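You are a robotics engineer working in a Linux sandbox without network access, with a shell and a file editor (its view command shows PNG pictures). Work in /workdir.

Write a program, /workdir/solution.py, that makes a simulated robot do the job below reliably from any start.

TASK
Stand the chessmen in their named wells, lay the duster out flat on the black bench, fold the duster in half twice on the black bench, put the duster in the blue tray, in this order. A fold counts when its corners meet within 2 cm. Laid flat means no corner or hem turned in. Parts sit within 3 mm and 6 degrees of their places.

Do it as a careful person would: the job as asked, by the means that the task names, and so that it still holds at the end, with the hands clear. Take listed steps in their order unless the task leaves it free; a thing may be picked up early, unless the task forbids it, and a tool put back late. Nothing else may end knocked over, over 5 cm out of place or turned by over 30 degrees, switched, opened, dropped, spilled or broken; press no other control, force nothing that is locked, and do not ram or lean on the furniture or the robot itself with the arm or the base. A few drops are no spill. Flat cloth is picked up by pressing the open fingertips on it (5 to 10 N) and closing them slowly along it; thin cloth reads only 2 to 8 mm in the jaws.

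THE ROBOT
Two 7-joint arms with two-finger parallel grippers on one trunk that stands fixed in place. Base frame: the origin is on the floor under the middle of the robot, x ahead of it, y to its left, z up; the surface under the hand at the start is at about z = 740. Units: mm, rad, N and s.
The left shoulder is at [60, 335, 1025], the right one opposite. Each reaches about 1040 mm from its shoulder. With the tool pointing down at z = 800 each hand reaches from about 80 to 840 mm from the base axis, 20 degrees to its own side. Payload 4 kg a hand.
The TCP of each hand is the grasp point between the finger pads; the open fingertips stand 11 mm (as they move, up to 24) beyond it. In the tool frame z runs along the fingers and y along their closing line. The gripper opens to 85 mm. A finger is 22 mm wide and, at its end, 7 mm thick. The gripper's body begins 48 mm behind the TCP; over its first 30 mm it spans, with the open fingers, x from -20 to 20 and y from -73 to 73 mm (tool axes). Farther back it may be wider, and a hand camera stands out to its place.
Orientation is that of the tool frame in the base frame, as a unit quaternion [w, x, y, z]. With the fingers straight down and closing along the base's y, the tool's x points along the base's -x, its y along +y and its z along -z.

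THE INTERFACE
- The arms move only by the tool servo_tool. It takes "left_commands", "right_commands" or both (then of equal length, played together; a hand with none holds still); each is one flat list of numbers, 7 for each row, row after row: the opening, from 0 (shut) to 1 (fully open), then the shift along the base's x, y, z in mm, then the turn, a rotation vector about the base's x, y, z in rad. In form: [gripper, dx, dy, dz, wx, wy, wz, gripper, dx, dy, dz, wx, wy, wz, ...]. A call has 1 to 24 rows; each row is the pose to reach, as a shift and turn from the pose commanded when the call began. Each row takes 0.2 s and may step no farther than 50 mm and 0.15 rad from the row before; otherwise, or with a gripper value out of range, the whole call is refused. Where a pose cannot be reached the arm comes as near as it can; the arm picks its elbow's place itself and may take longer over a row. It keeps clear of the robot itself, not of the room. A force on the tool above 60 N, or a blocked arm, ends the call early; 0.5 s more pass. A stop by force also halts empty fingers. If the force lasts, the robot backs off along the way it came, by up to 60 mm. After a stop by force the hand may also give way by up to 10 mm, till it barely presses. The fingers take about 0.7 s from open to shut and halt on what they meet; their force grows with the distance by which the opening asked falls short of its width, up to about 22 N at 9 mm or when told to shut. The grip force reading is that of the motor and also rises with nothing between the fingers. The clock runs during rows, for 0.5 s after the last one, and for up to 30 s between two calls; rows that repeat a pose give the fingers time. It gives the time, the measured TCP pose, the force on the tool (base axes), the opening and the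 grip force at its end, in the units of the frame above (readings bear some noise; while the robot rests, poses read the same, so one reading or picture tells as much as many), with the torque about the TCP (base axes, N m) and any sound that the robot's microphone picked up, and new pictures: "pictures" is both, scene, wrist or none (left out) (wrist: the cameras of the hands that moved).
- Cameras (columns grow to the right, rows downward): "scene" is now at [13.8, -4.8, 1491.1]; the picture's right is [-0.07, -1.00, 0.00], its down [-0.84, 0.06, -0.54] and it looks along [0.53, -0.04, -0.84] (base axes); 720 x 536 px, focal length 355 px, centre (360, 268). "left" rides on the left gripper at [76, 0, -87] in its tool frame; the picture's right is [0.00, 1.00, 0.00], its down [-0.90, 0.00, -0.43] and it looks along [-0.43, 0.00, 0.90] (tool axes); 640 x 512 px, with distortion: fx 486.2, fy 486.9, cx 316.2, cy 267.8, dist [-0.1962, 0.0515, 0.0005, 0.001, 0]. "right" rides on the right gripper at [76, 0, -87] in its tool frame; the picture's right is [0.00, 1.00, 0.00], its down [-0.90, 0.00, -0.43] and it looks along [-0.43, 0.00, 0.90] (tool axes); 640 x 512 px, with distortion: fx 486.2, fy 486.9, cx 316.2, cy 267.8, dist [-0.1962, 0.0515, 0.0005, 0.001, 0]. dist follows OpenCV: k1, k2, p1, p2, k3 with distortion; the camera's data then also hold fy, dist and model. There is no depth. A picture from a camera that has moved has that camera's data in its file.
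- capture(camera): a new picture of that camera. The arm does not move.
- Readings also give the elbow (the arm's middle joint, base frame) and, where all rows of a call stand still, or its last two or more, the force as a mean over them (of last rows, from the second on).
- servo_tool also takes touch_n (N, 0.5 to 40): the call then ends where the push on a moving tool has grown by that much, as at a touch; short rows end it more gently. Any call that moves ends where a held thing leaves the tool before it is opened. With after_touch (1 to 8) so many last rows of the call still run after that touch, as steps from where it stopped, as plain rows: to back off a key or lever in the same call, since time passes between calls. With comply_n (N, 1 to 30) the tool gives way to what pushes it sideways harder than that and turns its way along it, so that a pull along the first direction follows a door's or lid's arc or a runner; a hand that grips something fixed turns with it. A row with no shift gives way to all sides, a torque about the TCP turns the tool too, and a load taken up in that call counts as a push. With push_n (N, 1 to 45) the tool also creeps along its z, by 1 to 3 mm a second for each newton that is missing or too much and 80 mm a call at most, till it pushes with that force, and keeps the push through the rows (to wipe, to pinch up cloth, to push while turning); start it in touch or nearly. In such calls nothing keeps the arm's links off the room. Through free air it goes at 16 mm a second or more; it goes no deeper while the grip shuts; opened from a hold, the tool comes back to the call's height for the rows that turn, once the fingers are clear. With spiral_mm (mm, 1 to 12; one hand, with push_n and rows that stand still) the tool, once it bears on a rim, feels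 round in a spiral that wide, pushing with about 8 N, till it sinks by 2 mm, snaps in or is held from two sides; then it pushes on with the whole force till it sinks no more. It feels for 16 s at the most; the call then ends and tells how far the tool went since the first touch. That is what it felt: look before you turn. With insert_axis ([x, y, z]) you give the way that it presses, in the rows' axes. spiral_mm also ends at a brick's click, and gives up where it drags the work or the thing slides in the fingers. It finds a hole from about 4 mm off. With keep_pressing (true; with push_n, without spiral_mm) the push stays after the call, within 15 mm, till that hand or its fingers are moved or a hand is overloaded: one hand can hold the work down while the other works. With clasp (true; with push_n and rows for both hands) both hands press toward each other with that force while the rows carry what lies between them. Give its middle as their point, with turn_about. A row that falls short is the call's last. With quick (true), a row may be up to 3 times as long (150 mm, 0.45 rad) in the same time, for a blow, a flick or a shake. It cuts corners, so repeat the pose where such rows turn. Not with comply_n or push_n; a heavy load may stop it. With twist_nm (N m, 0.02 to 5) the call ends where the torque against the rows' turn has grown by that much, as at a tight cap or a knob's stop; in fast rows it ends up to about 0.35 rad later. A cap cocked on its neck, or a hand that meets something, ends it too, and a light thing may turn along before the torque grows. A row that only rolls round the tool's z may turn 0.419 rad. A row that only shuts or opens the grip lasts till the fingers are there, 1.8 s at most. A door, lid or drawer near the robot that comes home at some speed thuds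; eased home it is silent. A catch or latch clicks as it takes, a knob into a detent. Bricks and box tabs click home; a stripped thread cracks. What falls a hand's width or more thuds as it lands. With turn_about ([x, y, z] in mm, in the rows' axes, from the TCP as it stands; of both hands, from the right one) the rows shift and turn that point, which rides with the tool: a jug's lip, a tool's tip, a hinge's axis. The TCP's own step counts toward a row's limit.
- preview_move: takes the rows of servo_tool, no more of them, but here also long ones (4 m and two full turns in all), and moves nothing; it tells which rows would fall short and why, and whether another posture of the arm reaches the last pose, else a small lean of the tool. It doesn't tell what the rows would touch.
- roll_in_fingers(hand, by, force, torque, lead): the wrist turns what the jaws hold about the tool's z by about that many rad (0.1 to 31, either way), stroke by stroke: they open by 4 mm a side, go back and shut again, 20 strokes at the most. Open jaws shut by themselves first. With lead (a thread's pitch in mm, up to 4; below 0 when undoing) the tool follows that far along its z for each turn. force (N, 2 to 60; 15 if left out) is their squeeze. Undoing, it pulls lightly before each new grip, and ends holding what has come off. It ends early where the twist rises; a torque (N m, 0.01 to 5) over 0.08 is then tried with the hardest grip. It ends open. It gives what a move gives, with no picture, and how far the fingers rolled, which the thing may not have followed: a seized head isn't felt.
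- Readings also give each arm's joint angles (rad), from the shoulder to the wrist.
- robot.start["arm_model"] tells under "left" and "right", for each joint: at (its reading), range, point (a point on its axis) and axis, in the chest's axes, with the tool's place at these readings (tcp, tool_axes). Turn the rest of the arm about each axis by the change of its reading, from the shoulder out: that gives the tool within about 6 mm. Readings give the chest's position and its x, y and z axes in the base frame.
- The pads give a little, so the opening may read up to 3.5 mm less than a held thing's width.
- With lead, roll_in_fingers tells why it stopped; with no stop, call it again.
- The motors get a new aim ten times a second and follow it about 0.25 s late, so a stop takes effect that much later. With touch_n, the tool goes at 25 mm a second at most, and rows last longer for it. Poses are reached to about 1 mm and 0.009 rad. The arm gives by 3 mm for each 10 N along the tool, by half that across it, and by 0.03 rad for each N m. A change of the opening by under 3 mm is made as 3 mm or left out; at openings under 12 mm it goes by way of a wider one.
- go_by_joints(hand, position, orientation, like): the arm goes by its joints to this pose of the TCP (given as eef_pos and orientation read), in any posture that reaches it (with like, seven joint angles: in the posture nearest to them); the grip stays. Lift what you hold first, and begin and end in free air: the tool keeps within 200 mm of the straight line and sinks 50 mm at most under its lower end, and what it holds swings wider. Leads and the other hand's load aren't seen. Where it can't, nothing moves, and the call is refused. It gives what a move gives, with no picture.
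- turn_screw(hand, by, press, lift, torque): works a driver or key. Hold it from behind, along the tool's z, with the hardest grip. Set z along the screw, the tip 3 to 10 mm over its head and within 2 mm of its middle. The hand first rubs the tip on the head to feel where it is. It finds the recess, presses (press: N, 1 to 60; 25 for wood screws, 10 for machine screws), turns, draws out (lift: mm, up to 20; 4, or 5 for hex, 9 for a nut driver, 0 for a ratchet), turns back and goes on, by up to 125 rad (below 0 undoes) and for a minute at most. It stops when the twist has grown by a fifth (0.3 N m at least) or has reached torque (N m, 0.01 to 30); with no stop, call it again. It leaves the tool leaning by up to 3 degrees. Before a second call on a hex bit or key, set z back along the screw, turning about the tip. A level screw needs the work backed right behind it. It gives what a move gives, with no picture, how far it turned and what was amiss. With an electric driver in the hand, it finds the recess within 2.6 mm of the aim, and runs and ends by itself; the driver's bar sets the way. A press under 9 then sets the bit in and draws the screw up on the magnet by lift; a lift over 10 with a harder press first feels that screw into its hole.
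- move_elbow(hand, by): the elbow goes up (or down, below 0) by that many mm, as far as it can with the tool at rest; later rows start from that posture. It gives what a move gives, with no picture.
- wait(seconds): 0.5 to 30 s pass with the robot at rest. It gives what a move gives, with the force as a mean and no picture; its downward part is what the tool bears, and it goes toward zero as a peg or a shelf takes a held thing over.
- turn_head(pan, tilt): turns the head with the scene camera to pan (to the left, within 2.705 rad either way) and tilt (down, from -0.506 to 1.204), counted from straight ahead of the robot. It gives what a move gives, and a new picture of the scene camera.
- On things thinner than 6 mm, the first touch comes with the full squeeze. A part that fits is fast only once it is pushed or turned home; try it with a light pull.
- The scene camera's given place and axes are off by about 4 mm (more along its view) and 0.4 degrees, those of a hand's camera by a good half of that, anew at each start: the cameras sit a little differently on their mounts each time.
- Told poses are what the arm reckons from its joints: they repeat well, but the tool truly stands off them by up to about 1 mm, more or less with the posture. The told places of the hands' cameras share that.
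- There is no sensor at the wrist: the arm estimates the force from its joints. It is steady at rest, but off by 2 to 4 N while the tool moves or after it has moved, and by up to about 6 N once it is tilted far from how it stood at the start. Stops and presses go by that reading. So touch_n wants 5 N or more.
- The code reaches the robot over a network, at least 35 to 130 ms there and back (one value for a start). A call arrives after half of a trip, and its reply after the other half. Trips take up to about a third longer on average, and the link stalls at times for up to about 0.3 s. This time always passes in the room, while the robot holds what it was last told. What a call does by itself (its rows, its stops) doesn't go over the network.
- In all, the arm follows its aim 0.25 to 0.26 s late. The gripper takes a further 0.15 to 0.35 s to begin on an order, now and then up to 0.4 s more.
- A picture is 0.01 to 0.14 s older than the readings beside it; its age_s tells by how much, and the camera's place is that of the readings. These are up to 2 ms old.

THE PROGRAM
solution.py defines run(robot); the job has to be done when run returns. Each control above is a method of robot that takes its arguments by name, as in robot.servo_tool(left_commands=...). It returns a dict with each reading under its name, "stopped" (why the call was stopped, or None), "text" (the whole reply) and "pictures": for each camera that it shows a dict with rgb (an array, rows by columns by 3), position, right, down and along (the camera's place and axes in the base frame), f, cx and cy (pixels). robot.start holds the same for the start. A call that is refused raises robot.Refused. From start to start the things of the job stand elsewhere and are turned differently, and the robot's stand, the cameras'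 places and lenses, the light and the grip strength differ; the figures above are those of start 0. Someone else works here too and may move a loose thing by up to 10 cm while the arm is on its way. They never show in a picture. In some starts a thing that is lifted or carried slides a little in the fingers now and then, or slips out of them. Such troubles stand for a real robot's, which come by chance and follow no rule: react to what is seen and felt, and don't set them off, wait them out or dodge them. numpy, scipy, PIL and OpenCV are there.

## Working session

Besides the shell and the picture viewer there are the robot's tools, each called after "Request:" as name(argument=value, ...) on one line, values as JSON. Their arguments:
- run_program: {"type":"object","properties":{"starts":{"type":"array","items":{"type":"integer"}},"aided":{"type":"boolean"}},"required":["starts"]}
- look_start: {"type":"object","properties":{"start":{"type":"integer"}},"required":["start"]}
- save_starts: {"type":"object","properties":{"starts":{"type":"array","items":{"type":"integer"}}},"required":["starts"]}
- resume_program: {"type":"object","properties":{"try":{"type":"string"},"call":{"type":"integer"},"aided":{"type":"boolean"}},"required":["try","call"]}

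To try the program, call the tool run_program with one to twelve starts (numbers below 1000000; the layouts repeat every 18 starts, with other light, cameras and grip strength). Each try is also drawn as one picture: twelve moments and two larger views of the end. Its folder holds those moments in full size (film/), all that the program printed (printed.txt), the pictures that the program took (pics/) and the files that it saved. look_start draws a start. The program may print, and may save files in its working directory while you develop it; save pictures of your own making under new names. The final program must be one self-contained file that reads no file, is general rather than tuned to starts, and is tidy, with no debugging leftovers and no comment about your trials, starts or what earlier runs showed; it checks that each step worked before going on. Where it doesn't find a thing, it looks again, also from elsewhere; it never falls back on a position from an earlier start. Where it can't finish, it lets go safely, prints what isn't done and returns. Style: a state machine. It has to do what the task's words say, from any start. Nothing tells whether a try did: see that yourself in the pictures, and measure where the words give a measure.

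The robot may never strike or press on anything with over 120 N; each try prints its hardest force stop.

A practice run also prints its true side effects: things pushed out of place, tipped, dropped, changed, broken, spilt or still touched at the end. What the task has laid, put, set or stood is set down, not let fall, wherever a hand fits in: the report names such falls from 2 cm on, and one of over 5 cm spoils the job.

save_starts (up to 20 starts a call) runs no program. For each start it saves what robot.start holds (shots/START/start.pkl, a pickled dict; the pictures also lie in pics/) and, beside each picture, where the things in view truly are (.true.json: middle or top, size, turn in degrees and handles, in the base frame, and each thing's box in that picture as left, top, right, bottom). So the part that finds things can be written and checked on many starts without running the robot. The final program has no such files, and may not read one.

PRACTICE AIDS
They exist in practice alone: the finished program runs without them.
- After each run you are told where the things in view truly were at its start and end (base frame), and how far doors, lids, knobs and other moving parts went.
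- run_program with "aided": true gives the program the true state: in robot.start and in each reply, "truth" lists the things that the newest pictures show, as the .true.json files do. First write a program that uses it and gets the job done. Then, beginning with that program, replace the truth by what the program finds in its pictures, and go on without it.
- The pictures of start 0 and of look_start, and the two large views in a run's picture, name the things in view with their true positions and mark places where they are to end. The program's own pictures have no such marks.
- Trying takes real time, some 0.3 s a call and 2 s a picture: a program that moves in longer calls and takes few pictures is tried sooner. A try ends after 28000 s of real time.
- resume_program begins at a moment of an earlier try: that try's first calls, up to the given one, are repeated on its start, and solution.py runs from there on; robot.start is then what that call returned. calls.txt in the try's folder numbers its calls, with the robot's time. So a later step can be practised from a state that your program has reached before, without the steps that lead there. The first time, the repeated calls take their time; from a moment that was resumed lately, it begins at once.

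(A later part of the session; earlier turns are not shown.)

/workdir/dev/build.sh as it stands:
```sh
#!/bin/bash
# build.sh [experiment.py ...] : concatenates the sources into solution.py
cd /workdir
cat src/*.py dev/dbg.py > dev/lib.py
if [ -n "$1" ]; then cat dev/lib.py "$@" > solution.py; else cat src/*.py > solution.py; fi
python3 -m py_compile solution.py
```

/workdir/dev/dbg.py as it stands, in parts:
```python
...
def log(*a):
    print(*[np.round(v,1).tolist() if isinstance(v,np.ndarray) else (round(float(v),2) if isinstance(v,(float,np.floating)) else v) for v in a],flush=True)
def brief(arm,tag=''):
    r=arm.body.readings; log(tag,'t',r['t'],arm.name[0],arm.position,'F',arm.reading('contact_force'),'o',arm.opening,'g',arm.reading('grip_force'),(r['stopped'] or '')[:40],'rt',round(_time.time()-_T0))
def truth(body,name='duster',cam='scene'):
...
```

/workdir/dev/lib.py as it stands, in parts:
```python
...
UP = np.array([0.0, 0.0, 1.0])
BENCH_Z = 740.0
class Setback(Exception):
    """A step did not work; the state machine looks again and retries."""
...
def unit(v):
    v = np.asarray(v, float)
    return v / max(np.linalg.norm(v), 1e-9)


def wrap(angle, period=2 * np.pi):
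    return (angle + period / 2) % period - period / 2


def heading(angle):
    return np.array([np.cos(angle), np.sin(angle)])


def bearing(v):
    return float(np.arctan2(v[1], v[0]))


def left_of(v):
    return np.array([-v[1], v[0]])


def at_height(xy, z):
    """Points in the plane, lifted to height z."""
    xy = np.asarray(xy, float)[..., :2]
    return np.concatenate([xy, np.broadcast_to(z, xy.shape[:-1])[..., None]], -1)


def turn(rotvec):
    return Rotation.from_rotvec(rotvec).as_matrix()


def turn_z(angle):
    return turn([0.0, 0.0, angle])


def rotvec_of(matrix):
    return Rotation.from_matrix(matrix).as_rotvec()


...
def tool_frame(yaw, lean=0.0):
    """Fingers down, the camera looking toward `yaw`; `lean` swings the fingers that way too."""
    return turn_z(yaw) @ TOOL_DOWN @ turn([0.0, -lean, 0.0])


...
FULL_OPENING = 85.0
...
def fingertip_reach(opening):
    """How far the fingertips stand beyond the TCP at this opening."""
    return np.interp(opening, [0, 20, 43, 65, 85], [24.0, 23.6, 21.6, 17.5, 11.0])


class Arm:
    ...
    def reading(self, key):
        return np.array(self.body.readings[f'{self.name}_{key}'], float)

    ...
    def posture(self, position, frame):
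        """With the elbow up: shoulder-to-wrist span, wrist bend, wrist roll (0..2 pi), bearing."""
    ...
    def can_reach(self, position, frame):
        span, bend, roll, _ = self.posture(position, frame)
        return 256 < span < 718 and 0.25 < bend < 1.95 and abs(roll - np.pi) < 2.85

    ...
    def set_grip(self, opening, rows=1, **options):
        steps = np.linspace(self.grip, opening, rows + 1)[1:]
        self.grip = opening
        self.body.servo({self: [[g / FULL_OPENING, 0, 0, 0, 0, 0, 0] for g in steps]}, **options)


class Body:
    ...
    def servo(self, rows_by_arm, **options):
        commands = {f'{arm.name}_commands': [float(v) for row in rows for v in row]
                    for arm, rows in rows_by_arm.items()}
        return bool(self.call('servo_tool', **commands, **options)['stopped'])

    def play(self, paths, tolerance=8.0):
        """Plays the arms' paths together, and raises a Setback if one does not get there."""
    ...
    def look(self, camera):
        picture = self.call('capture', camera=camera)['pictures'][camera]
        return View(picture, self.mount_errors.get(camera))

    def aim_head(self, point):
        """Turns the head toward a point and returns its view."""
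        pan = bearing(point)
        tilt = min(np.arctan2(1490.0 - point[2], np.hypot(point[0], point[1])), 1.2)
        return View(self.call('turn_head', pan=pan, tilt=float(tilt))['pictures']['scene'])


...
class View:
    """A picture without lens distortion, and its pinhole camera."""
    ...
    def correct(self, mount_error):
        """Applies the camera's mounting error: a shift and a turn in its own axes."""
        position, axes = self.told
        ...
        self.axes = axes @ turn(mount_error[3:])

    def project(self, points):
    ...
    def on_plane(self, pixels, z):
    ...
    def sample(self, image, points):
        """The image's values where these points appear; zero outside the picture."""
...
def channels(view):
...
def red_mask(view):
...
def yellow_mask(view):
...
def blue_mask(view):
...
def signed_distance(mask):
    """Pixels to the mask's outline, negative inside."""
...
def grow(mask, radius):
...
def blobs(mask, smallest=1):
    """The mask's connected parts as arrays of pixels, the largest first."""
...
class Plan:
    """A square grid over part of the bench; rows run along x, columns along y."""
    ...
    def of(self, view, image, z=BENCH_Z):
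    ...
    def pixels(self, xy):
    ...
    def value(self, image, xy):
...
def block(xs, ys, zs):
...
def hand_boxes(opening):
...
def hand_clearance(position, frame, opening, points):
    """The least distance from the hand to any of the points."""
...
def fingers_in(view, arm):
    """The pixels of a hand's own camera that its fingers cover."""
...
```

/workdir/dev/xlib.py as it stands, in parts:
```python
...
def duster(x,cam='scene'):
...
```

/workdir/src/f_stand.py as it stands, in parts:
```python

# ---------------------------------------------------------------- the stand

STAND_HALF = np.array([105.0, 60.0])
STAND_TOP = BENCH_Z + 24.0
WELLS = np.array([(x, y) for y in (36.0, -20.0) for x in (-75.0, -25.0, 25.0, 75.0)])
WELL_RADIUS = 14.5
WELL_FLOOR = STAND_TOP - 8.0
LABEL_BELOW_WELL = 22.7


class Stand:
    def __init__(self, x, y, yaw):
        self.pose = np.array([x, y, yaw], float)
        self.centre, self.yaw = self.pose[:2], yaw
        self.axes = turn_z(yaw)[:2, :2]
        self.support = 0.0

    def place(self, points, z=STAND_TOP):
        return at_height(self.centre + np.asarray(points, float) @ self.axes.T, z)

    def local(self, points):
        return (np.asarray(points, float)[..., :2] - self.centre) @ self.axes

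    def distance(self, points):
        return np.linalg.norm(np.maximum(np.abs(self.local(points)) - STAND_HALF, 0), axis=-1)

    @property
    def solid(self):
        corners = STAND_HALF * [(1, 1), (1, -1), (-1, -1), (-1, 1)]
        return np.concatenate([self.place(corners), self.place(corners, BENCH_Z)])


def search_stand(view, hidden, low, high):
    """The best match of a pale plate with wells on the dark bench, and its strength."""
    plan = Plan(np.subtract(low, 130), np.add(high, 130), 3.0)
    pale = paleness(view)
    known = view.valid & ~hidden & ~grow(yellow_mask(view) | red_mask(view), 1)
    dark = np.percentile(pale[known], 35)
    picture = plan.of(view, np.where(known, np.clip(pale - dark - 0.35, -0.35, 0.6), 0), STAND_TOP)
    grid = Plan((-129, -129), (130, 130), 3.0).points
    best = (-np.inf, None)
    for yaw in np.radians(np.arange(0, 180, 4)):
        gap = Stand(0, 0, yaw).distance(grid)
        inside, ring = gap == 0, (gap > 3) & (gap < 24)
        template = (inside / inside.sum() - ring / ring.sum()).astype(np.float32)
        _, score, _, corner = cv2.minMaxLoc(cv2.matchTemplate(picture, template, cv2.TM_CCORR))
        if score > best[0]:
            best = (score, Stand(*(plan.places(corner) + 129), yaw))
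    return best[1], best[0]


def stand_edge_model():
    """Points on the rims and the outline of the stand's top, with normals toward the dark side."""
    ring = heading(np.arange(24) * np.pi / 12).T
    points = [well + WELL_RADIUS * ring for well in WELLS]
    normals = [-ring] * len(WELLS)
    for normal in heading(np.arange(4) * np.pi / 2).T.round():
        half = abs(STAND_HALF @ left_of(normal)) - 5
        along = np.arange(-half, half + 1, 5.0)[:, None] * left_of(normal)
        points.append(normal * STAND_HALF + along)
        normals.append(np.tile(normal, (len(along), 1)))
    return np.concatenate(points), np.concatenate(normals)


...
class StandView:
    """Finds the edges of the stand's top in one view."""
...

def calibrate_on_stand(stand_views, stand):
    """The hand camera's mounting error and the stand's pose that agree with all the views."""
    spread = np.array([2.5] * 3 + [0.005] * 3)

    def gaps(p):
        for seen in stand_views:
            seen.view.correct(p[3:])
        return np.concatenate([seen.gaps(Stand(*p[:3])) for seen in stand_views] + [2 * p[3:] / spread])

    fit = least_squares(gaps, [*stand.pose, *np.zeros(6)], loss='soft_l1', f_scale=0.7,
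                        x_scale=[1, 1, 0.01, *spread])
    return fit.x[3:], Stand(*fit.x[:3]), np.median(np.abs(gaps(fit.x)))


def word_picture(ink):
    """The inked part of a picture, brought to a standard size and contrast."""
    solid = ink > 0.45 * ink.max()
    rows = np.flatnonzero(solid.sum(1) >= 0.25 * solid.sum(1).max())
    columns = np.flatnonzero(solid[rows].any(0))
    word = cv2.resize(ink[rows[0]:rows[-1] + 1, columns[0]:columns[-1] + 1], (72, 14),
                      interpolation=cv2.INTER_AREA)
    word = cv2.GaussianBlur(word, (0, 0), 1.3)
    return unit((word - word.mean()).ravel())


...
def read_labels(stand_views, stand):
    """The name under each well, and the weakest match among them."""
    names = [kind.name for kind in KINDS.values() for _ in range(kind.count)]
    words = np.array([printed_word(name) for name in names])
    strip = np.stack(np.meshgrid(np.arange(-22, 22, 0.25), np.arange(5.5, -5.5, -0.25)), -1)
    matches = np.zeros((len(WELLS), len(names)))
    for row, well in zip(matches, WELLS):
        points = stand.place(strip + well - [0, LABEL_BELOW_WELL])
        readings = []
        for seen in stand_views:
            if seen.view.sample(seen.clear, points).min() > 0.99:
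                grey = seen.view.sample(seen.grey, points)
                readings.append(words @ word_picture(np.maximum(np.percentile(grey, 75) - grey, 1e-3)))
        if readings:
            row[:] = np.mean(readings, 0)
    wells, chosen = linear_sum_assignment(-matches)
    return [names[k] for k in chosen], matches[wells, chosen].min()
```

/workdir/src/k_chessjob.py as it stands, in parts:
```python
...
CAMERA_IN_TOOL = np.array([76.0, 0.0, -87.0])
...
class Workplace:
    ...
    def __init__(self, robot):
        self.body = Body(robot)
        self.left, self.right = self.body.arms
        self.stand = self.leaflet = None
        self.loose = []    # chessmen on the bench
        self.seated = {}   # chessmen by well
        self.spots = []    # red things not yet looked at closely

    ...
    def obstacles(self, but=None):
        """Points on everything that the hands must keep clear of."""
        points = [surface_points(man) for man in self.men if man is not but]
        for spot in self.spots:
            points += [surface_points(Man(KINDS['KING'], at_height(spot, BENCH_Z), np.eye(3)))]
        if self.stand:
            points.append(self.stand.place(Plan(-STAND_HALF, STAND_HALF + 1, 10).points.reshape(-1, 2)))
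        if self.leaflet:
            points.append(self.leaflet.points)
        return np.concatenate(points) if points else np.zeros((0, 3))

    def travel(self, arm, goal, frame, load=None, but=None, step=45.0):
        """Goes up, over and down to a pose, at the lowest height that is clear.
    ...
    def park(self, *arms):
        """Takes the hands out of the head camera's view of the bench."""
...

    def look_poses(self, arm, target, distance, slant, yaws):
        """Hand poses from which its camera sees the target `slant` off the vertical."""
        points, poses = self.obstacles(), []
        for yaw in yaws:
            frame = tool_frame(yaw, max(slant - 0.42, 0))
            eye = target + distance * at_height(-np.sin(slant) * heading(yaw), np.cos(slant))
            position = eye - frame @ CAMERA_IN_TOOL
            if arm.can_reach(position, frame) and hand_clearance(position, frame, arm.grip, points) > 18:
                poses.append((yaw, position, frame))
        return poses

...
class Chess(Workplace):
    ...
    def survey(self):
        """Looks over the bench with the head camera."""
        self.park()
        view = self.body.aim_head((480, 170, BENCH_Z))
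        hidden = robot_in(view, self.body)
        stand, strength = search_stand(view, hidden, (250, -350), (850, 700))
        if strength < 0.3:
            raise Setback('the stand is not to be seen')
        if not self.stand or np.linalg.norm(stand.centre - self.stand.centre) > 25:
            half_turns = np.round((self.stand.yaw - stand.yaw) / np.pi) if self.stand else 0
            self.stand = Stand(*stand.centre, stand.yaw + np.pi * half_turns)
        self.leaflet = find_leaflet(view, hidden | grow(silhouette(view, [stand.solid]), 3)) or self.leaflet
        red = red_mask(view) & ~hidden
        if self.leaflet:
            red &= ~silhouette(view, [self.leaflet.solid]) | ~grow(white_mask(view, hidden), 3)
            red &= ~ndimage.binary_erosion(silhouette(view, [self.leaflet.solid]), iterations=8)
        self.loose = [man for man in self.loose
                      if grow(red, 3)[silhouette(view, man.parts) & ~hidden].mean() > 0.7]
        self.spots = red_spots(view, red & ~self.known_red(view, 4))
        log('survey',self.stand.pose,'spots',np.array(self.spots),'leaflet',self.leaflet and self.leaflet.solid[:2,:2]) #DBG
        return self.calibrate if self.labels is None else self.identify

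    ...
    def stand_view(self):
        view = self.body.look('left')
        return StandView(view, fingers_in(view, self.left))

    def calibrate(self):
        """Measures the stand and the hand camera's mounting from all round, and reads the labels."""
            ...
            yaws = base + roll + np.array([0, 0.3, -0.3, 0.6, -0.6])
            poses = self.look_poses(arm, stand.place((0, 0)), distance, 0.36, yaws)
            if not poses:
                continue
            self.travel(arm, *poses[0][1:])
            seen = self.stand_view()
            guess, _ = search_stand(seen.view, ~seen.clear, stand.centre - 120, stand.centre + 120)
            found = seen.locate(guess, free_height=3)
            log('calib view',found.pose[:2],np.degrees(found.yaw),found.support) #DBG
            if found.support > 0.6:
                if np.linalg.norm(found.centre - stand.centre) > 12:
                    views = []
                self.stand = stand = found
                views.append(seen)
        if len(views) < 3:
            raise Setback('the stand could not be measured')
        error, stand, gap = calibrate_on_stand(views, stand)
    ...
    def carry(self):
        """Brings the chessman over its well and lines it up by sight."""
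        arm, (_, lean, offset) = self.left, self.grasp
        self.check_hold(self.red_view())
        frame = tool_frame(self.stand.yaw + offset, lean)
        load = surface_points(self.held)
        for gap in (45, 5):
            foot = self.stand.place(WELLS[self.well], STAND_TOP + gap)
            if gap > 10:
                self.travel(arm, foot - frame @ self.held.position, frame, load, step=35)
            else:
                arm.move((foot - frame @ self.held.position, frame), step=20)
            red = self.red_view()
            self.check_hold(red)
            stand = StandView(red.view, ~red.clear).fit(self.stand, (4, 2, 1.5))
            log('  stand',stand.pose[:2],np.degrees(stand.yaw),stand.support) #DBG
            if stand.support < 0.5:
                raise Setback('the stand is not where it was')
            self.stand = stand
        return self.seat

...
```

View /workdir/pics/m.png

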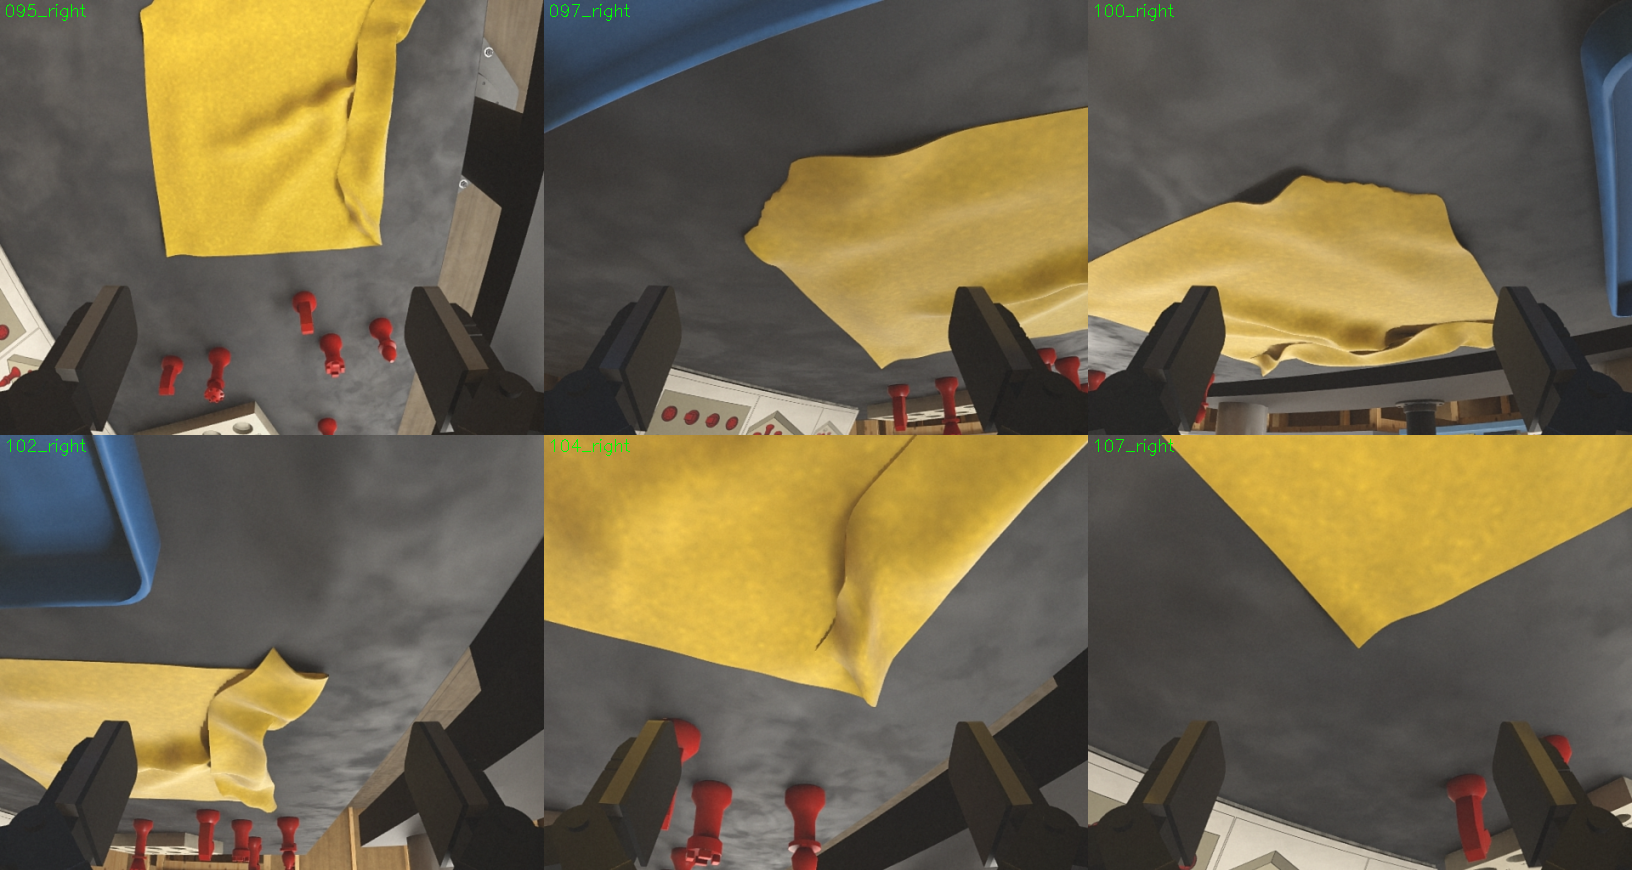

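```bash
cd /workdir
python3 - <<'E'
s=open('src/f_stand.py').read()
a=s.index('STAND_HALF = '); b=s.index('def search_stand')
s=s[:a]+'''STAND_TOP = BENCH_Z + 24.0
WELLS = np.array([(x, y) for y in (36.0, -20.0) for x in (-75.0, -25.0, 25.0, 75.0)])
WELL_RADIUS = 14.5
WELL_FLOOR = STAND_TOP - 8.0
LABEL_BELOW_WELL = 22.7
TRAY_FLOOR = BENCH_Z + 4.0


def edge_model(half, rounding, holes=()):
    """Points on a plate's outline and on the rims of its holes, with normals that leave the top."""
    ring = heading(np.arange(24) * np.pi / 12).T
    points = [hole + WELL_RADIUS * ring for hole in holes]
    normals = [-ring] * len(holes)
    for normal in heading(np.arange(4) * np.pi / 2).T.round():
        reach = abs(half @ left_of(normal)) - rounding
        along = np.arange(-reach, reach + 1, 5.0)[:, None] * left_of(normal)
        points.append(normal * half + along)
        normals.append(np.tile(normal, (len(along), 1)))
    points = np.concatenate(points)
    return points, np.concatenate(normals), np.arange(len(points)) < len(ring) * len(holes)


class Plate:
    """A rectangular thing on the bench."""
    half = top = edges = None

    def __init__(self, x, y, yaw):
        self.pose = np.array([x, y, yaw], float)
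        self.centre, self.yaw = self.pose[:2], yaw
        self.axes = turn_z(yaw)[:2, :2]
        self.support = 0.0

    def place(self, points, z=None):
        return at_height(self.centre + np.asarray(points, float) @ self.axes.T, z or self.top)

    def local(self, points):
        return (np.asarray(points, float)[..., :2] - self.centre) @ self.axes

    def distance(self, points):
        return np.linalg.norm(np.maximum(np.abs(self.local(points)) - self.half, 0), axis=-1)

    @property
    def solid(self):
        corners = self.half * [(1, 1), (1, -1), (-1, -1), (-1, 1)]
        return np.concatenate([self.place(corners), self.place(corners, BENCH_Z)])


class Stand(Plate):
    half, top = np.array([105.0, 60.0]), STAND_TOP
    edges = edge_model(half, 5, WELLS)

    @staticmethod
    def shade(view):
        return channels(view).mean(0)


class Tray(Plate):
    half, top = np.array([110.0, 110.0]), BENCH_Z + 21.0
    edges = edge_model(half, 25)

    @staticmethod
    def shade(view):
        r, _, b = channels(view)
        return np.maximum(b - r, 0)


def search_tray(view):
    """The tray's rough pose from the largest blue patch."""
    found = blobs(blue_mask(view), 400)
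    if not found:
        return None
    centre, sides, angle = cv2.minAreaRect(view.on_plane(found[0], BENCH_Z + 12)[:, :2].astype(np.float32))
    return Tray(*centre, wrap(np.radians(angle), np.pi / 2)) if 180 < max(sides) < 290 else None


'''+s[b:]
a=s.index('def stand_edge_model'); b=s.index('def word_picture')
s=s[:a]+'''class PlateView:
    """Finds the edges of a plate's top in one view."""

    def __init__(self, kind, view, hidden):
        self.kind, self.view, self.shade = kind, view, kind.shade(view)
        self.clear = ~grow(~view.valid | hidden | red_mask(view) | yellow_mask(view), 3)
        self.pixels, self.which = np.zeros((0, 2)), np.zeros(0, int)

    def find_edges(self, plate, reach):
        points, normals, on_hole = plate.edges
        offsets = np.arange(-reach - 1.5, reach + 1.51, 0.25)
        lines = plate.place(points[:, None] + offsets[:, None] * normals[:, None])
        profiles = self.view.sample(self.shade, lines)
        fall = -ndimage.gaussian_filter1d(profiles, 1.6, axis=1, order=1)[:, 5:-5] * 4
        rows, peak = np.arange(len(fall)), np.clip(fall.argmax(1), 1, fall.shape[1] - 2)
        before, top, after = (fall[rows, peak + k] for k in (-1, 0, 1))
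        offset = offsets[5 + peak] + 0.125 * (before - after) / np.minimum(before + after - 2 * top, -1e-6)
        side_shows = ~on_hole & (np.sum((plate.local(self.view.position) - points) * normals, 1) > 0)
        usable = ~side_shows & (self.view.sample(self.clear, lines).min(1) > 0.99)
        good = usable & (top > 0.012 * profiles[:, :4].mean(1) + 1) & (top >= np.maximum(before, after))
        self.which = np.flatnonzero(good)
        self.pixels = self.view.project(plate.place(points[good] + offset[good, None] * normals[good]))
        return usable.sum()

    def gaps(self, pose, rise=0.0):
        plate = self.kind(*pose)
        found = plate.local(self.view.on_plane(self.pixels, plate.top + rise))
        return np.sum((found - plate.edges[0][self.which]) * plate.edges[1][self.which], 1)

    def fit(self, plate, reaches=(7, 4, 2, 1.5), free_height=0.01):
        """Refines a plate's pose; its `support` is the share of its visible edges that fit."""
        for reach in reaches:
            usable = self.find_edges(plate, reach)
            if len(self.which) < 30:
                return self.kind(*plate.pose)
            fit = least_squares(lambda p: np.append(self.gaps(p[:3], p[3]), 0.3 * p[3] / free_height),
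                                [*plate.pose, 0], loss='cauchy', f_scale=reach / 4,
                                x_scale=[1, 1, 0.01, free_height])
            plate = self.kind(*fit.x[:3])
            self.view.position = self.view.position - fit.x[3] * UP
        plate.support = np.sum(np.abs(fit.fun[:-1]) < 0.7) / max(usable, 60)
        return plate

    def locate(self, guess, free_height=0.01):
        """Tries the guess both ways round, since only the holes tell them apart."""
        position, fits = self.view.position, []
        for half_turn in (0, np.pi):
            fits.append(self.fit(self.kind(*guess.centre, guess.yaw + half_turn), free_height=free_height))
            self.view.position = position
        return self.fit(max(fits, key=lambda plate: plate.support), (5, 3, 1.5), free_height)


def calibrate_camera(plate_views, plate):
    """The hand camera's mounting error and the plate's pose that agree with all the views."""
    spread = np.array([2.5] * 3 + [0.005] * 3)

    def gaps(p):
        for seen in plate_views:
            seen.view.correct(p[3:])
        return np.concatenate([seen.gaps(p[:3]) for seen in plate_views] + [2 * p[3:] / spread])

    fit = least_squares(gaps, [*plate.pose, *np.zeros(6)], loss='soft_l1', f_scale=0.7,
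                        x_scale=[1, 1, 0.01, *spread])
    return fit.x[3:], type(plate)(*fit.x[:3]), np.median(np.abs(gaps(fit.x)))


'''+s[b:]
s=s.replace('seen.view.sample(seen.grey, points)','seen.view.sample(seen.shade, points)').replace('the stand\n\nSTAND_TOP','the stand and the tray\n\nSTAND_TOP')
open('src/f_stand.py','w').write(s)

s=open('src/k_chessjob.py').read()
s=s.replace("Plan(-STAND_HALF, STAND_HALF + 1, 10)","Plan(-Stand.half, Stand.half + 1, 10)")
s=s.replace("return StandView(view, fingers_in(view, self.left))","return PlateView(Stand, view, fingers_in(view, self.left))")
s=s.replace("StandView(red.view, ~red.clear)","PlateView(Stand, red.view, ~red.clear)").replace("calibrate_on_stand","calibrate_camera")
s=s.replace("self.stand = self.leaflet = None","self.stand = self.leaflet = self.tray = None")
s=s.replace("""        if self.leaflet:
            points.append(self.leaflet.points)
""","""        if self.leaflet:
            points.append(self.leaflet.points)
        if self.tray:
            points.append(self.tray.place(edge_model(Tray.half, 0)[0][::2]))
""")
open('src/k_chessjob.py','w').write(s)
E
cat > src/h_duster.py <<'E'


# ---------------------------------------------------------------- the duster's shape

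SIDE = 280.0
CLOTH_Z = BENCH_Z + 1.5


def fit_line(points):
    """A point on the best line, its direction (first point to last) and the points' scatter."""
    middle = points.mean(0)
    direction = np.linalg.svd(points - middle, full_matrices=False)[2][0]
    direction *= np.sign(direction @ (points[-1] - points[0])) or 1
    return middle, direction, np.std((points - middle) @ left_of(direction))


def crossing(a, along_a, b, along_b):
    slant = left_of(along_a) @ along_b
    return b + along_b * (left_of(along_a) @ (a - b)) / (slant if abs(slant) > 0.05 else 0.05)


class Tip:
    """A point of the duster's outline that sticks out, and how much it looks like a true corner."""

    def __init__(self, place, hems, marks):
        self.place, self.hems, self.marks = place, hems, marks
        self.inward = unit(hems[0] + hems[1])
        self.doubt = float(np.sum(np.log1p((marks / [0.22, 1.6, 0.5, 0.9, 0.035]) ** 2)))


class Shape:
    """The duster on the bench, as several views show it from above."""

    def __init__(self, views, hidden, around):
        self.plan = plan = Plan(np.round(around) - 330, np.round(around) + 330, 1.0)
        self.distances, self.shades, self.known = [], [], []
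        for view, covered in zip(views, hidden):
            yellow = plan.of(view, yellow_mask(view), CLOTH_Z) > 0.5
            self.known.append(plan.of(view, view.valid & ~covered, CLOTH_Z) > 0.99)
            self.distances.append(signed_distance(yellow | ~self.known[-1]))
            self.shades.append(cv2.GaussianBlur(plan.of(view, np.log(channels(view)[:2].mean(0) + 10),
                                                        CLOTH_Z), (0, 0), 1.5))
        seen = np.any(self.known, 0)
        found = blobs((np.max(self.distances, 0) < 0) & seen, 2000)
        if not found:
            raise Setback('the duster is not to be seen')
        self.mask = np.zeros(plan.shape, bool)
        self.mask[found[0][:, 1], found[0][:, 0]] = True
        self.whole = not (grow(self.mask, 3) & ~seen).any()
        self.area, self.centre = float(self.mask.sum()), plan.places(found[0].mean(0))
        self.outline = self._outline()

    def _outline(self):
        """The outline, counter-clockwise, a point to the millimetre."""
        contours, _ = cv2.findContours(self.mask.astype(np.uint8), cv2.RETR_EXTERNAL, cv2.CHAIN_APPROX_NONE)
        points = ndimage.gaussian_filter1d(self.plan.places(max(contours, key=len)[:, 0]), 1.0, 0, mode='wrap')
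        if cv2.contourArea(points.astype(np.float32), True) < 0:
            points = points[::-1]
        loop = np.concatenate([points, points[:1]])
        marks = np.append(0, np.cumsum(np.linalg.norm(np.diff(loop, axis=0), axis=1)))
        return np.stack([np.interp(np.arange(0, marks[-1] - 0.5), marks, c) for c in loop.T], 1)

    def stretch(self, first, last):
        return self.outline[np.arange(first, last) % len(self.outline)]

    def covers(self, points):
        return self.plan.value(self.mask, points) > 0.5

    def in_views(self, images, points):
        """Each view's values at the points; nan where it does not see them."""
        return np.array([np.where(self.plan.value(known, points) > 0.99, self.plan.value(image, points), np.nan)
                         for image, known in zip(images, self.known)])

    def tips(self):
        before = self.outline - np.roll(self.outline, 14, 0)
        after = np.roll(self.outline, -14, 0) - self.outline
        bend = wrap(np.arctan2(*after.T[::-1]) - np.arctan2(*before.T[::-1]))
        peaks = (bend == ndimage.maximum_filter1d(bend, 25, mode='wrap')) & (bend > 0.6)
        return sorted((self._tip(k) for k in np.flatnonzero(peaks)), key=lambda tip: tip.doubt)

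    def _tip(self, k):
        sides = self.stretch(k - 30, k - 3)[::-1], self.stretch(k + 4, k + 31)
        (a, along_a, scatter_a), (b, along_b, scatter_b) = map(fit_line, sides)
        angle = np.arccos(np.clip(along_a @ along_b, -1, 1))
        rounding = np.linalg.norm(self.stretch(k - 4, k + 5) - crossing(a, along_a, b, along_b), axis=1).min()
        raised = np.nan_to_num(-self.in_views(self.distances, np.concatenate(sides)), nan=0.5).max(0).mean()
        steps = Plan((4, 4), (36, 36), 2).points.reshape(-1, 2)
        wedge = self.outline[k] + steps[steps.sum(1) < 52] @ [along_a, along_b]
        shades = self.in_views(self.shades, wedge)
        uneven = np.median([np.std(s) for s in shades if not np.isnan(s).any()] or [0.2])
        marks = [angle - np.pi / 2, max(rounding - 1.5, 0), max(scatter_a, scatter_b), max(raised - 1, 0), uneven]
        return Tip(self.outline[k], (along_a, along_b), np.array(marks))
E
cat > src/m_clothjob.py <<'E'


PRESS = 7.0


class Hold:
    """Where and how a hand pinches the duster."""

    def __init__(self, arm, place, yaw, opening, body, anchor=(0.0, 0.0)):
        self.arm, self.place, self.yaw, self.opening = arm, place, yaw, opening
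        self.body = body                  # the way from the fingers into the cloth
        self.anchor = np.array(anchor)    # the way to a finger that is to stay put
        self.turn = 0.0                   # how far the hand turns before it lets go

    def pose(self, rise=0.0):
        return at_height(self.place, BENCH_Z + fingertip_reach(self.opening) + rise), tool_frame(self.yaw)


def leaning_frame(arm, position, yaw):
    """The most upright hand at this yaw that reaches a position."""
    axis = np.cross(-UP, at_height(unit(position[:2] - arm.shoulder[:2]), 0))
    for swing in itertools.chain(*((a, -a) for a in np.radians(np.arange(0, 75, 3)))):
        frame = turn(swing * axis) @ tool_frame(yaw)
        span, bend, _, _ = arm.posture(position, frame)
        if 262 < span < 705 and 0.25 < bend < 1.9:
            return frame
    raise Setback(f'the {arm.name} hand cannot reach there')


def hand_points(position, frame, opening):
    steps = block((0, 0.5, 1), (0, 0.5, 1), np.linspace(0, 1, 6))
    return position + np.concatenate([a + steps * (b - a) for a, b in hand_boxes(opening)]) @ frame.T


class Cloth(Workplace):
    """States that lay out, fold and put away the duster."""

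    def __init__(self, robot):
        super().__init__(robot)
        self.lane = self.shape = None

    def find_tray(self):
        """Measures the tray, and with it the right hand camera's mounting."""
        arm, views = self.right, []
        tray = search_tray(self.body.aim_head((480, -250, BENCH_Z)))
        if tray is None:
            raise Setback('the tray is not to be seen')
        self.body.mount_errors.pop('right', None)
        self.tray, arm.grip = tray, FULL_OPENING
        for roll, distance in ((0.9, 340), (2.4, 270), (3.9, 340), (5.4, 270)):
            yaws = bearing(tray.centre - arm.shoulder[:2]) + roll + np.array([0, 0.3, -0.3, 0.6, -0.6])
            poses = self.look_poses(arm, tray.place((0, 0)), distance, 0.2, yaws, lean=-0.2)
            if poses:
                self.travel(arm, *poses[0][1:])
                view = self.body.look('right')
                seen = PlateView(Tray, view, fingers_in(view, arm))
                found = seen.fit(search_tray(view) or tray, (14, 7, 4, 2, 1.5), free_height=3)
                flog('tray view',found.pose,found.support,len(seen.which)) #DBG
                if found.support > 0.6:
                    if np.linalg.norm(found.centre - tray.centre) > 20:
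                        views = []
                    self.tray = tray = found
                    views.append(seen)
        if len(views) < 3:
            raise Setback('the tray could not be measured')
        self.body.mount_errors['right'], self.tray, gap = calibrate_camera(views, tray)
        flog('tray',self.body.mount_errors['right'][:3],np.degrees(self.body.mount_errors['right'][3:])*10,self.tray.pose,gap) #DBG

    def spot_duster(self):
        """The duster's rough place, by the head camera."""
        view = self.body.aim_head((480, -80, BENCH_Z))
        found = blobs(yellow_mask(view), 150)
        if not found:
            raise Setback('the duster is not to be seen')
        places = view.on_plane(found[0], BENCH_Z + 10)[:, :2]
        return (places.min(0) + places.max(0)) / 2

    def scan(self, centre):
        """Looks down on the duster with both hand cameras, from two places each."""
        views, hidden = [], []
        for twist in (-0.75, 0.75):
            paths = {}
            for arm in self.body.arms:
                yaw = -arm.side * np.pi / 2 + twist
                arm.grip = FULL_OPENING
                for back in range(190, 500, 30):
                    away = -back * heading(yaw) if back == 190 else \
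                        -190 * heading(yaw) + (back - 190) * unit(arm.shoulder[:2] - centre)
                    frame = tool_frame(bearing(-away), np.arctan2(np.linalg.norm(away), 400) - 0.36)
                    position = at_height(centre + away, BENCH_Z + 400) - frame @ CAMERA_IN_TOOL
                    if arm.can_reach(position, frame):
                        paths[arm] = arm.path([(position, frame)])
                        break
            self.body.play(paths)
            for arm in paths:
                views.append(self.body.look(arm.name))
                hidden.append(fingers_in(views[-1], arm))
        self.shape = Shape(views, hidden, centre)
        dump(self, views, hidden, centre) #DBG
        return self.shape

    def glide(self, ways, step=30.0):
        """Moves the hands in step through their waypoints (position, frame)."""
        paths = {arm: [(arm.grip, arm.position, arm.frame)] for arm in ways}
        for goals in zip(*ways.values()):
            legs = [(path, goal - path[-1][1], rotvec_of(frame @ path[-1][2].T))
                    for path, (goal, frame) in zip(paths.values(), goals)]
            count = int(np.ceil(max(max(np.linalg.norm(shift) / step, np.linalg.norm(rotvec) / 0.13, 1)
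                                    for _, shift, rotvec in legs)))
            for path, shift, rotvec in legs:
                grip, position, frame = path[-1]
                path += [(grip, position + t * shift, turn(t * rotvec) @ frame)
                         for t in np.arange(1, count + 1) / count]
        self.body.play({arm: path[1:] for arm, path in paths.items()})

    def lift(self, arms, by, step=30.0):
        self.glide({arm: [(arm.position + by * UP, arm.frame)] for arm in arms}, step)

    def press(self, holds, force=PRESS):
        self.body.servo({h.arm: [[h.arm.grip / FULL_OPENING, 0, 0, 0, 0, 0, 0]] * 8 for h in holds},
                        push_n=force)

    def pinch(self, holds):
        """Presses the open fingertips on the cloth and closes them along it; gives the holds that took."""
        for hold in holds:
            hold.arm.grip = hold.opening
        self.body.play({h.arm: h.arm.path([h.pose(130)]) for h in holds})
        self.glide({h.arm: [h.pose(30)] for h in holds})
        self.glide({h.arm: [h.pose(5)] for h in holds}, 8)
        self.press(holds)
        rows = {}
        for hold in holds:
            openings = [*np.linspace(hold.opening, 14, 4)[1:], 0]
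            rows[hold.arm] = [[o / FULL_OPENING, *hold.anchor * (hold.opening - o) / 2, 0, 0, 0, 0]
                              for o in openings]
            hold.arm.grip = 0.0
        self.body.servo(rows, push_n=PRESS)
        self.body.servo({h.arm: [[0, 0, 0, rise, 0, 0, 0] for rise in (8, 16, 26, 36)] for h in holds})
        for h in holds: flog('  pinched',h.arm.name,h.place,h.arm.opening,h.arm.reading('grip_force')) #DBG
        return [hold for hold in holds if hold.arm.opening > 0.8]

    def unpinch(self, holds):
        """Presses the fingertips on the bench and opens them, which spreads the pleat again."""
        self.press(holds, 5.0)
        rows = {}
        for hold in holds:
            anchor = turn_z(hold.turn)[:2, :2] @ hold.anchor
            rows[hold.arm] = [[o / FULL_OPENING, *-anchor * o / 2, 0, 0, 0, 0]
                              for o in np.linspace(14, hold.opening + 2, 3)]
            hold.arm.grip = hold.opening + 2
        self.body.servo(rows, push_n=5.0)
        self.body.servo({h.arm: [[h.arm.grip / FULL_OPENING, 0, 0, rise, 0, 0, 0]
                                 for rise in (10, 25, 60, 100, 140)] for h in holds})

    def settle_yaw(self, hold, turn_by, points):
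        """Chooses which way round the hand goes; tells whether it can pinch there at all."""
        options = []
        for yaw in (hold.yaw, hold.yaw + np.pi):
            hold.yaw = yaw
            position, frame = hold.pose()
            roll = hold.arm.posture(position, frame)[2] - np.pi
            worst = max(abs(roll), abs(roll + turn_by))
            if (hold.arm.can_reach(position, frame) and hold.arm.can_reach(position + 130 * UP, frame)
                    and worst < 2.6 and hand_clearance(position, frame, hold.opening, points) > 8):
                options.append((worst, yaw))
        if options:
            hold.yaw, hold.turn = min(options)[1], turn_by
        return bool(options)

    def tip_hold(self, arm, tip, partner=None):
        """A pinch along the tip's middle line, so that no crease is left across a corner."""
        inset, opening = (27, 32) if tip.doubt < 5 else (30, 46)
        across = left_of(tip.inward)
        anchor = (0, 0) if partner is None else across * np.sign(across @ (partner.place - tip.place))
        return Hold(arm, tip.place + inset * tip.inward, bearing(tip.inward), opening, tip.inward, anchor)

    def pair_holds(self, left_tip, right_tip, obstacles):
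        """Holds for two tips and the way (+1 or -1 along the lane) that the cloth then trails."""
        holds = [self.tip_hold(self.left, left_tip, right_tip), self.tip_hold(self.right, right_tip, left_tip)]
        ahead = -left_of(unit(left_tip.place - right_tip.place))
        sides = [hold.body @ ahead for hold in holds]
        trail = np.sign(sum(s / (1 + t.doubt) for s, t in zip(sides, (left_tip, right_tip))))
        for order in (holds, holds[::-1]):
            points = obstacles
            for hold in order:
                side = sides[holds.index(hold)]
                goal = self.lane.axes @ [np.sign(side) if abs(side) > 0.3 else trail, -hold.arm.side]
                if not self.settle_yaw(hold, wrap(bearing(goal) - bearing(hold.body)), points):
                    break
                points = np.concatenate([points, hand_points(*hold.pose(), hold.opening + 40)])
            else:
                return holds, trail
        return None, 0

    def lane_pose(self, hold, along, across, z):
        position = self.lane.place((along, across), z)
        return position, leaning_frame(hold.arm, position, hold.yaw + hold.turn)

    def hang(self, holds, along, width, z):
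        self.glide({h.arm: [(h.arm.position + 110 * UP, leaning_frame(h.arm, h.arm.position + 110 * UP, h.yaw))]
                    for h in holds})
        halfway = {h.arm: at_height((h.arm.position[:2] + self.lane.place((along, h.arm.side * width / 2))[:2]) / 2,
                                    z - 40) for h in holds}
        self.glide({h.arm: [(halfway[h.arm], leaning_frame(h.arm, halfway[h.arm], h.yaw + h.turn / 2)),
                            self.lane_pose(h, along, h.arm.side * width / 2, z)] for h in holds}, 40)

    def shake(self, holds):
        swing = at_height(45 * self.lane.axes[:, 0], 0)
        rows = [[0, *(k * swing), 0, 0, 0] for k in (1, 1, -1, -1, 1, 1, -1, -1, 0, 0, 0, 0, 0)]
        self.body.servo({h.arm: rows for h in holds}, quick=True)

    def lay(self, holds, trail, width, profile):
        """Drags the hanging duster down onto the lane; `profile` has (distance still to go, height)."""
        end = -trail * (SIDE / 2 - 19)
        self.glide({h.arm: [self.lane_pose(h, end + trail * togo, h.arm.side * width / 2, BENCH_Z + 24 + rise)
                            for togo, rise in profile] for h in holds}, 28)
E
python3 - <<'E'
s=open('/workdir/src/k_chessjob.py').read()
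s=s.replace("def look_poses(self, arm, target, distance, slant, yaws):","def look_poses(self, arm, target, distance, slant, yaws, lean=0.0):").replace("max(slant - 0.42, 0))","max(slant - 0.42, lean))")
open('/workdir/src/k_chessjob.py','w').write(s)
s=open('/workdir/dev/dbg.py').read()
s+='''import pickle as _pickle
_LOG=[]; _N=[0]
def flog(*a):
    if not _LOG: _LOG.append(open('log.txt','w'))
    print(*[np.round(v,1).tolist() if isinstance(v,np.ndarray) else (round(float(v),2) if isinstance(v,(float,np.floating)) else v) for v in a],file=_LOG[0],flush=True)
def true_duster(body):
    t=[t for t in body.readings.get('truth') or [] if t['name']=='duster']
    return t[0] if t else None
def draw_shape(shape,views,C=None):
    p=shape.plan; im=np.median([p.of(v,v.rgb,CLOTH_Z) for v in views[:1]],0).astype(np.uint8).copy()
    P=lambda q:tuple(np.round(p.pixels(q)).astype(int))
    for q in shape.outline[::3]: cv2.circle(im,P(q),0,(255,255,255),-1)
    if C is not None:
        for c in C: cv2.circle(im,P(c),5,(0,255,0) if c[2]<745 else (0,255,255),1)
    im=im[::-1,::-1].copy(); Q=lambda q:tuple(int(v) for v in np.array(im.shape[1::-1])-1-P(q))
    for t in shape.tips()[:7]: cv2.putText(im,f'{t.doubt:.0f}',Q(t.place-14*t.inward-[5,-5]),0,.55,(255,60,60),2)
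    return im[110:-110,110:-110]
def dump(job,views,hidden,centre):
    t=true_duster(job.body); C=np.array(t['own_corners']) if t else None; s=job.shape
    flog('scan',_N[0],'area',s.area/SIDE**2,'true',t and t['lies_open'],C,'t',job.body.readings['t'],'rt',_time.time()-_T0)
    for tip in s.tips()[:6]: flog('   tip',tip.place,tip.doubt,np.round(tip.marks,2).tolist(),'true' if C is not None and np.linalg.norm(C-at_height(tip.place,741),axis=1).min()<7 else '')
    cv2.imwrite(f'scan{_N[0]:02d}.png',draw_shape(s,views,C)[:,:,::-1])
    _pickle.dump(dict(centre=centre,truth=t,views=[dict(jpg=cv2.imencode('.jpg',v.rgb,[1,97])[1],valid=np.packbits(v.valid),hidden=np.packbits(h),f=v.f,centre=v.centre,position=v.position,axes=v.axes) for v,h in zip(views,hidden)]),open(f'scan{_N[0]:02d}.pkl','wb')); _N[0]+=1
def load_scan(path):
    d=_pickle.load(open(path,'rb')); views=[]; hidden=[]
    for q in d['views']:
        v=View.__new__(View); v.rgb=cv2.imdecode(q['jpg'],1); sh=v.rgb.shape[:2]; un=lambda a:np.unpackbits(a)[:sh[0]*sh[1]].reshape(sh)>0
        v.valid=un(q['valid']); v.f,v.centre,v.position,v.axes=q['f'],q['centre'],q['position'],q['axes']; views.append(v); hidden.append(un(q['hidden']))
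    return views,hidden,d['centre'],d['truth']
'''
open('/workdir/dev/dbg.py','w').write(s)
E
cat > dev/e.py <<'E'
class Both(Cloth,Chess): pass
def run(robot):
    job=Both(robot); b=job.body; L,R=b.arms
    job.survey(); job.spots=[]; job.calibrate(); job.park(L); job.find_tray(); job.park(R)
    ymax=job.stand.solid[:,1].min(); ymin=job.tray.centre[1]+110
    job.lane=Plate(job.tray.centre[0]+20,min((ymax+ymin)/2-10,max(ymin+170,-60)),0); flog('lane',job.lane.pose)
    c=job.spot_duster(); hist=[]
    for it in range(7):
      try:
        s=job.scan(c); tips=s.tips(); obs=job.obstacles(); t=true_duster(b); hist.append(f"{t['lies_open']:.2f}" if t else '?')
        if s.area>.95*SIDE**2 and max(t.doubt for t in tips[:4])<7: break
        opts=[]
        for a,bb in itertools.permutations(tips[:7],2):
            d=np.linalg.norm(a.place-bb.place); u=unit(a.place-bb.place)
            if d<130 or u[1]<-.5: continue
            holds,trail=job.pair_holds(a,bb,obs)
            if holds:
                diag=min(-a.inward@u,bb.inward@u)
                opts.append((a.doubt+bb.doubt+3*(d>290)+3*max(diag-.8,0)/.2-u[1]-d/150+.5*(trail<0),holds,trail,a,bb))
        holds=None
        if opts:
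            cost,holds,trail,a,bb=min(opts,key=lambda o:o[0]); flog(' pair',a.place,a.doubt,bb.place,bb.doubt,'trail',trail,'cost',cost)
        else:
            for a,arm in itertools.product(tips,(R,L)):
                h=job.tip_hold(arm,a)
                if job.settle_yaw(h,wrap(job.lane.yaw-bearing(h.body)),obs): holds=[h]; trail=1; flog(' single',a.place,a.doubt); break
            job.park(L if arm is R else R)
        held=job.pinch(holds)
        if not held: hist.append('miss'); job.lift([h.arm for h in holds],100); continue
        if len(held)<len(holds):
            o=[h.arm for h in holds if h not in held][0]; job.lift([o],120); job.park(o); trail=1; held[0].turn=wrap(job.lane.yaw-bearing(held[0].body))
            if abs(held[0].arm.roll-np.pi+held[0].turn)>2.6: held[0].turn=0
        if len(held)==2:
            w=np.linalg.norm(L.position-R.position); job.hang(held,trail*120,w,1120)
            F0=[a.reading('contact_force') for a in b.arms]; n=int(np.clip((350-w)/2/4,1,24)); 
            for rep in range(1):
                st=b.servo({a:[[0,*(job.lane.axes[:,1]*a.side*(350-w)/2*(k+1)/n),0,0,0,0] for k in range(n)] for a in b.arms},touch_n=5)
            w2=np.linalg.norm(L.position-R.position); flog('  stretch',w,w2,st,*[a.reading('contact_force')-f for a,f in zip(b.arms,F0)],L.opening,R.opening)
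            w=w2-6; job.glide({h.arm:[job.lane_pose(h,trail*120,h.arm.side*w/2,1120)] for h in held})
            job.shake(held); b.look('scene'); t=true_duster(b); flog('  hanging',t and np.array(t['own_corners']),L.opening,R.opening)
            hist.append(f'[2:{w2:.0f}]')
            job.lay(held,trail,w,[(410,320),(400,255),(300,190),(100,35),(0,3)])
        else:
            job.hang(held,150,0,1170); job.shake(held); hist.append('[1]')
            job.lay(held,1,0,[(450,385),(60,45),(-20,3)])
        job.unpinch(held); c=job.lane.centre
      except Setback as e:
        hist.append('ERR'); flog('ERR',e); log(it,e)
        for a in b.arms: a.set_grip(60); a.shift(60*UP)
        job.park(); c=job.spot_duster()
    else: job.scan(c); hist.append(f"{true_duster(b)['lies_open']:.2f}")
    print(*hist)
E
sed -i "s/log('survey'/flog('survey'/; s/ log('calib/ flog('calib/" src/k_chessjob.py; dev/build.sh dev/e.py
```

```text
(no output)
```

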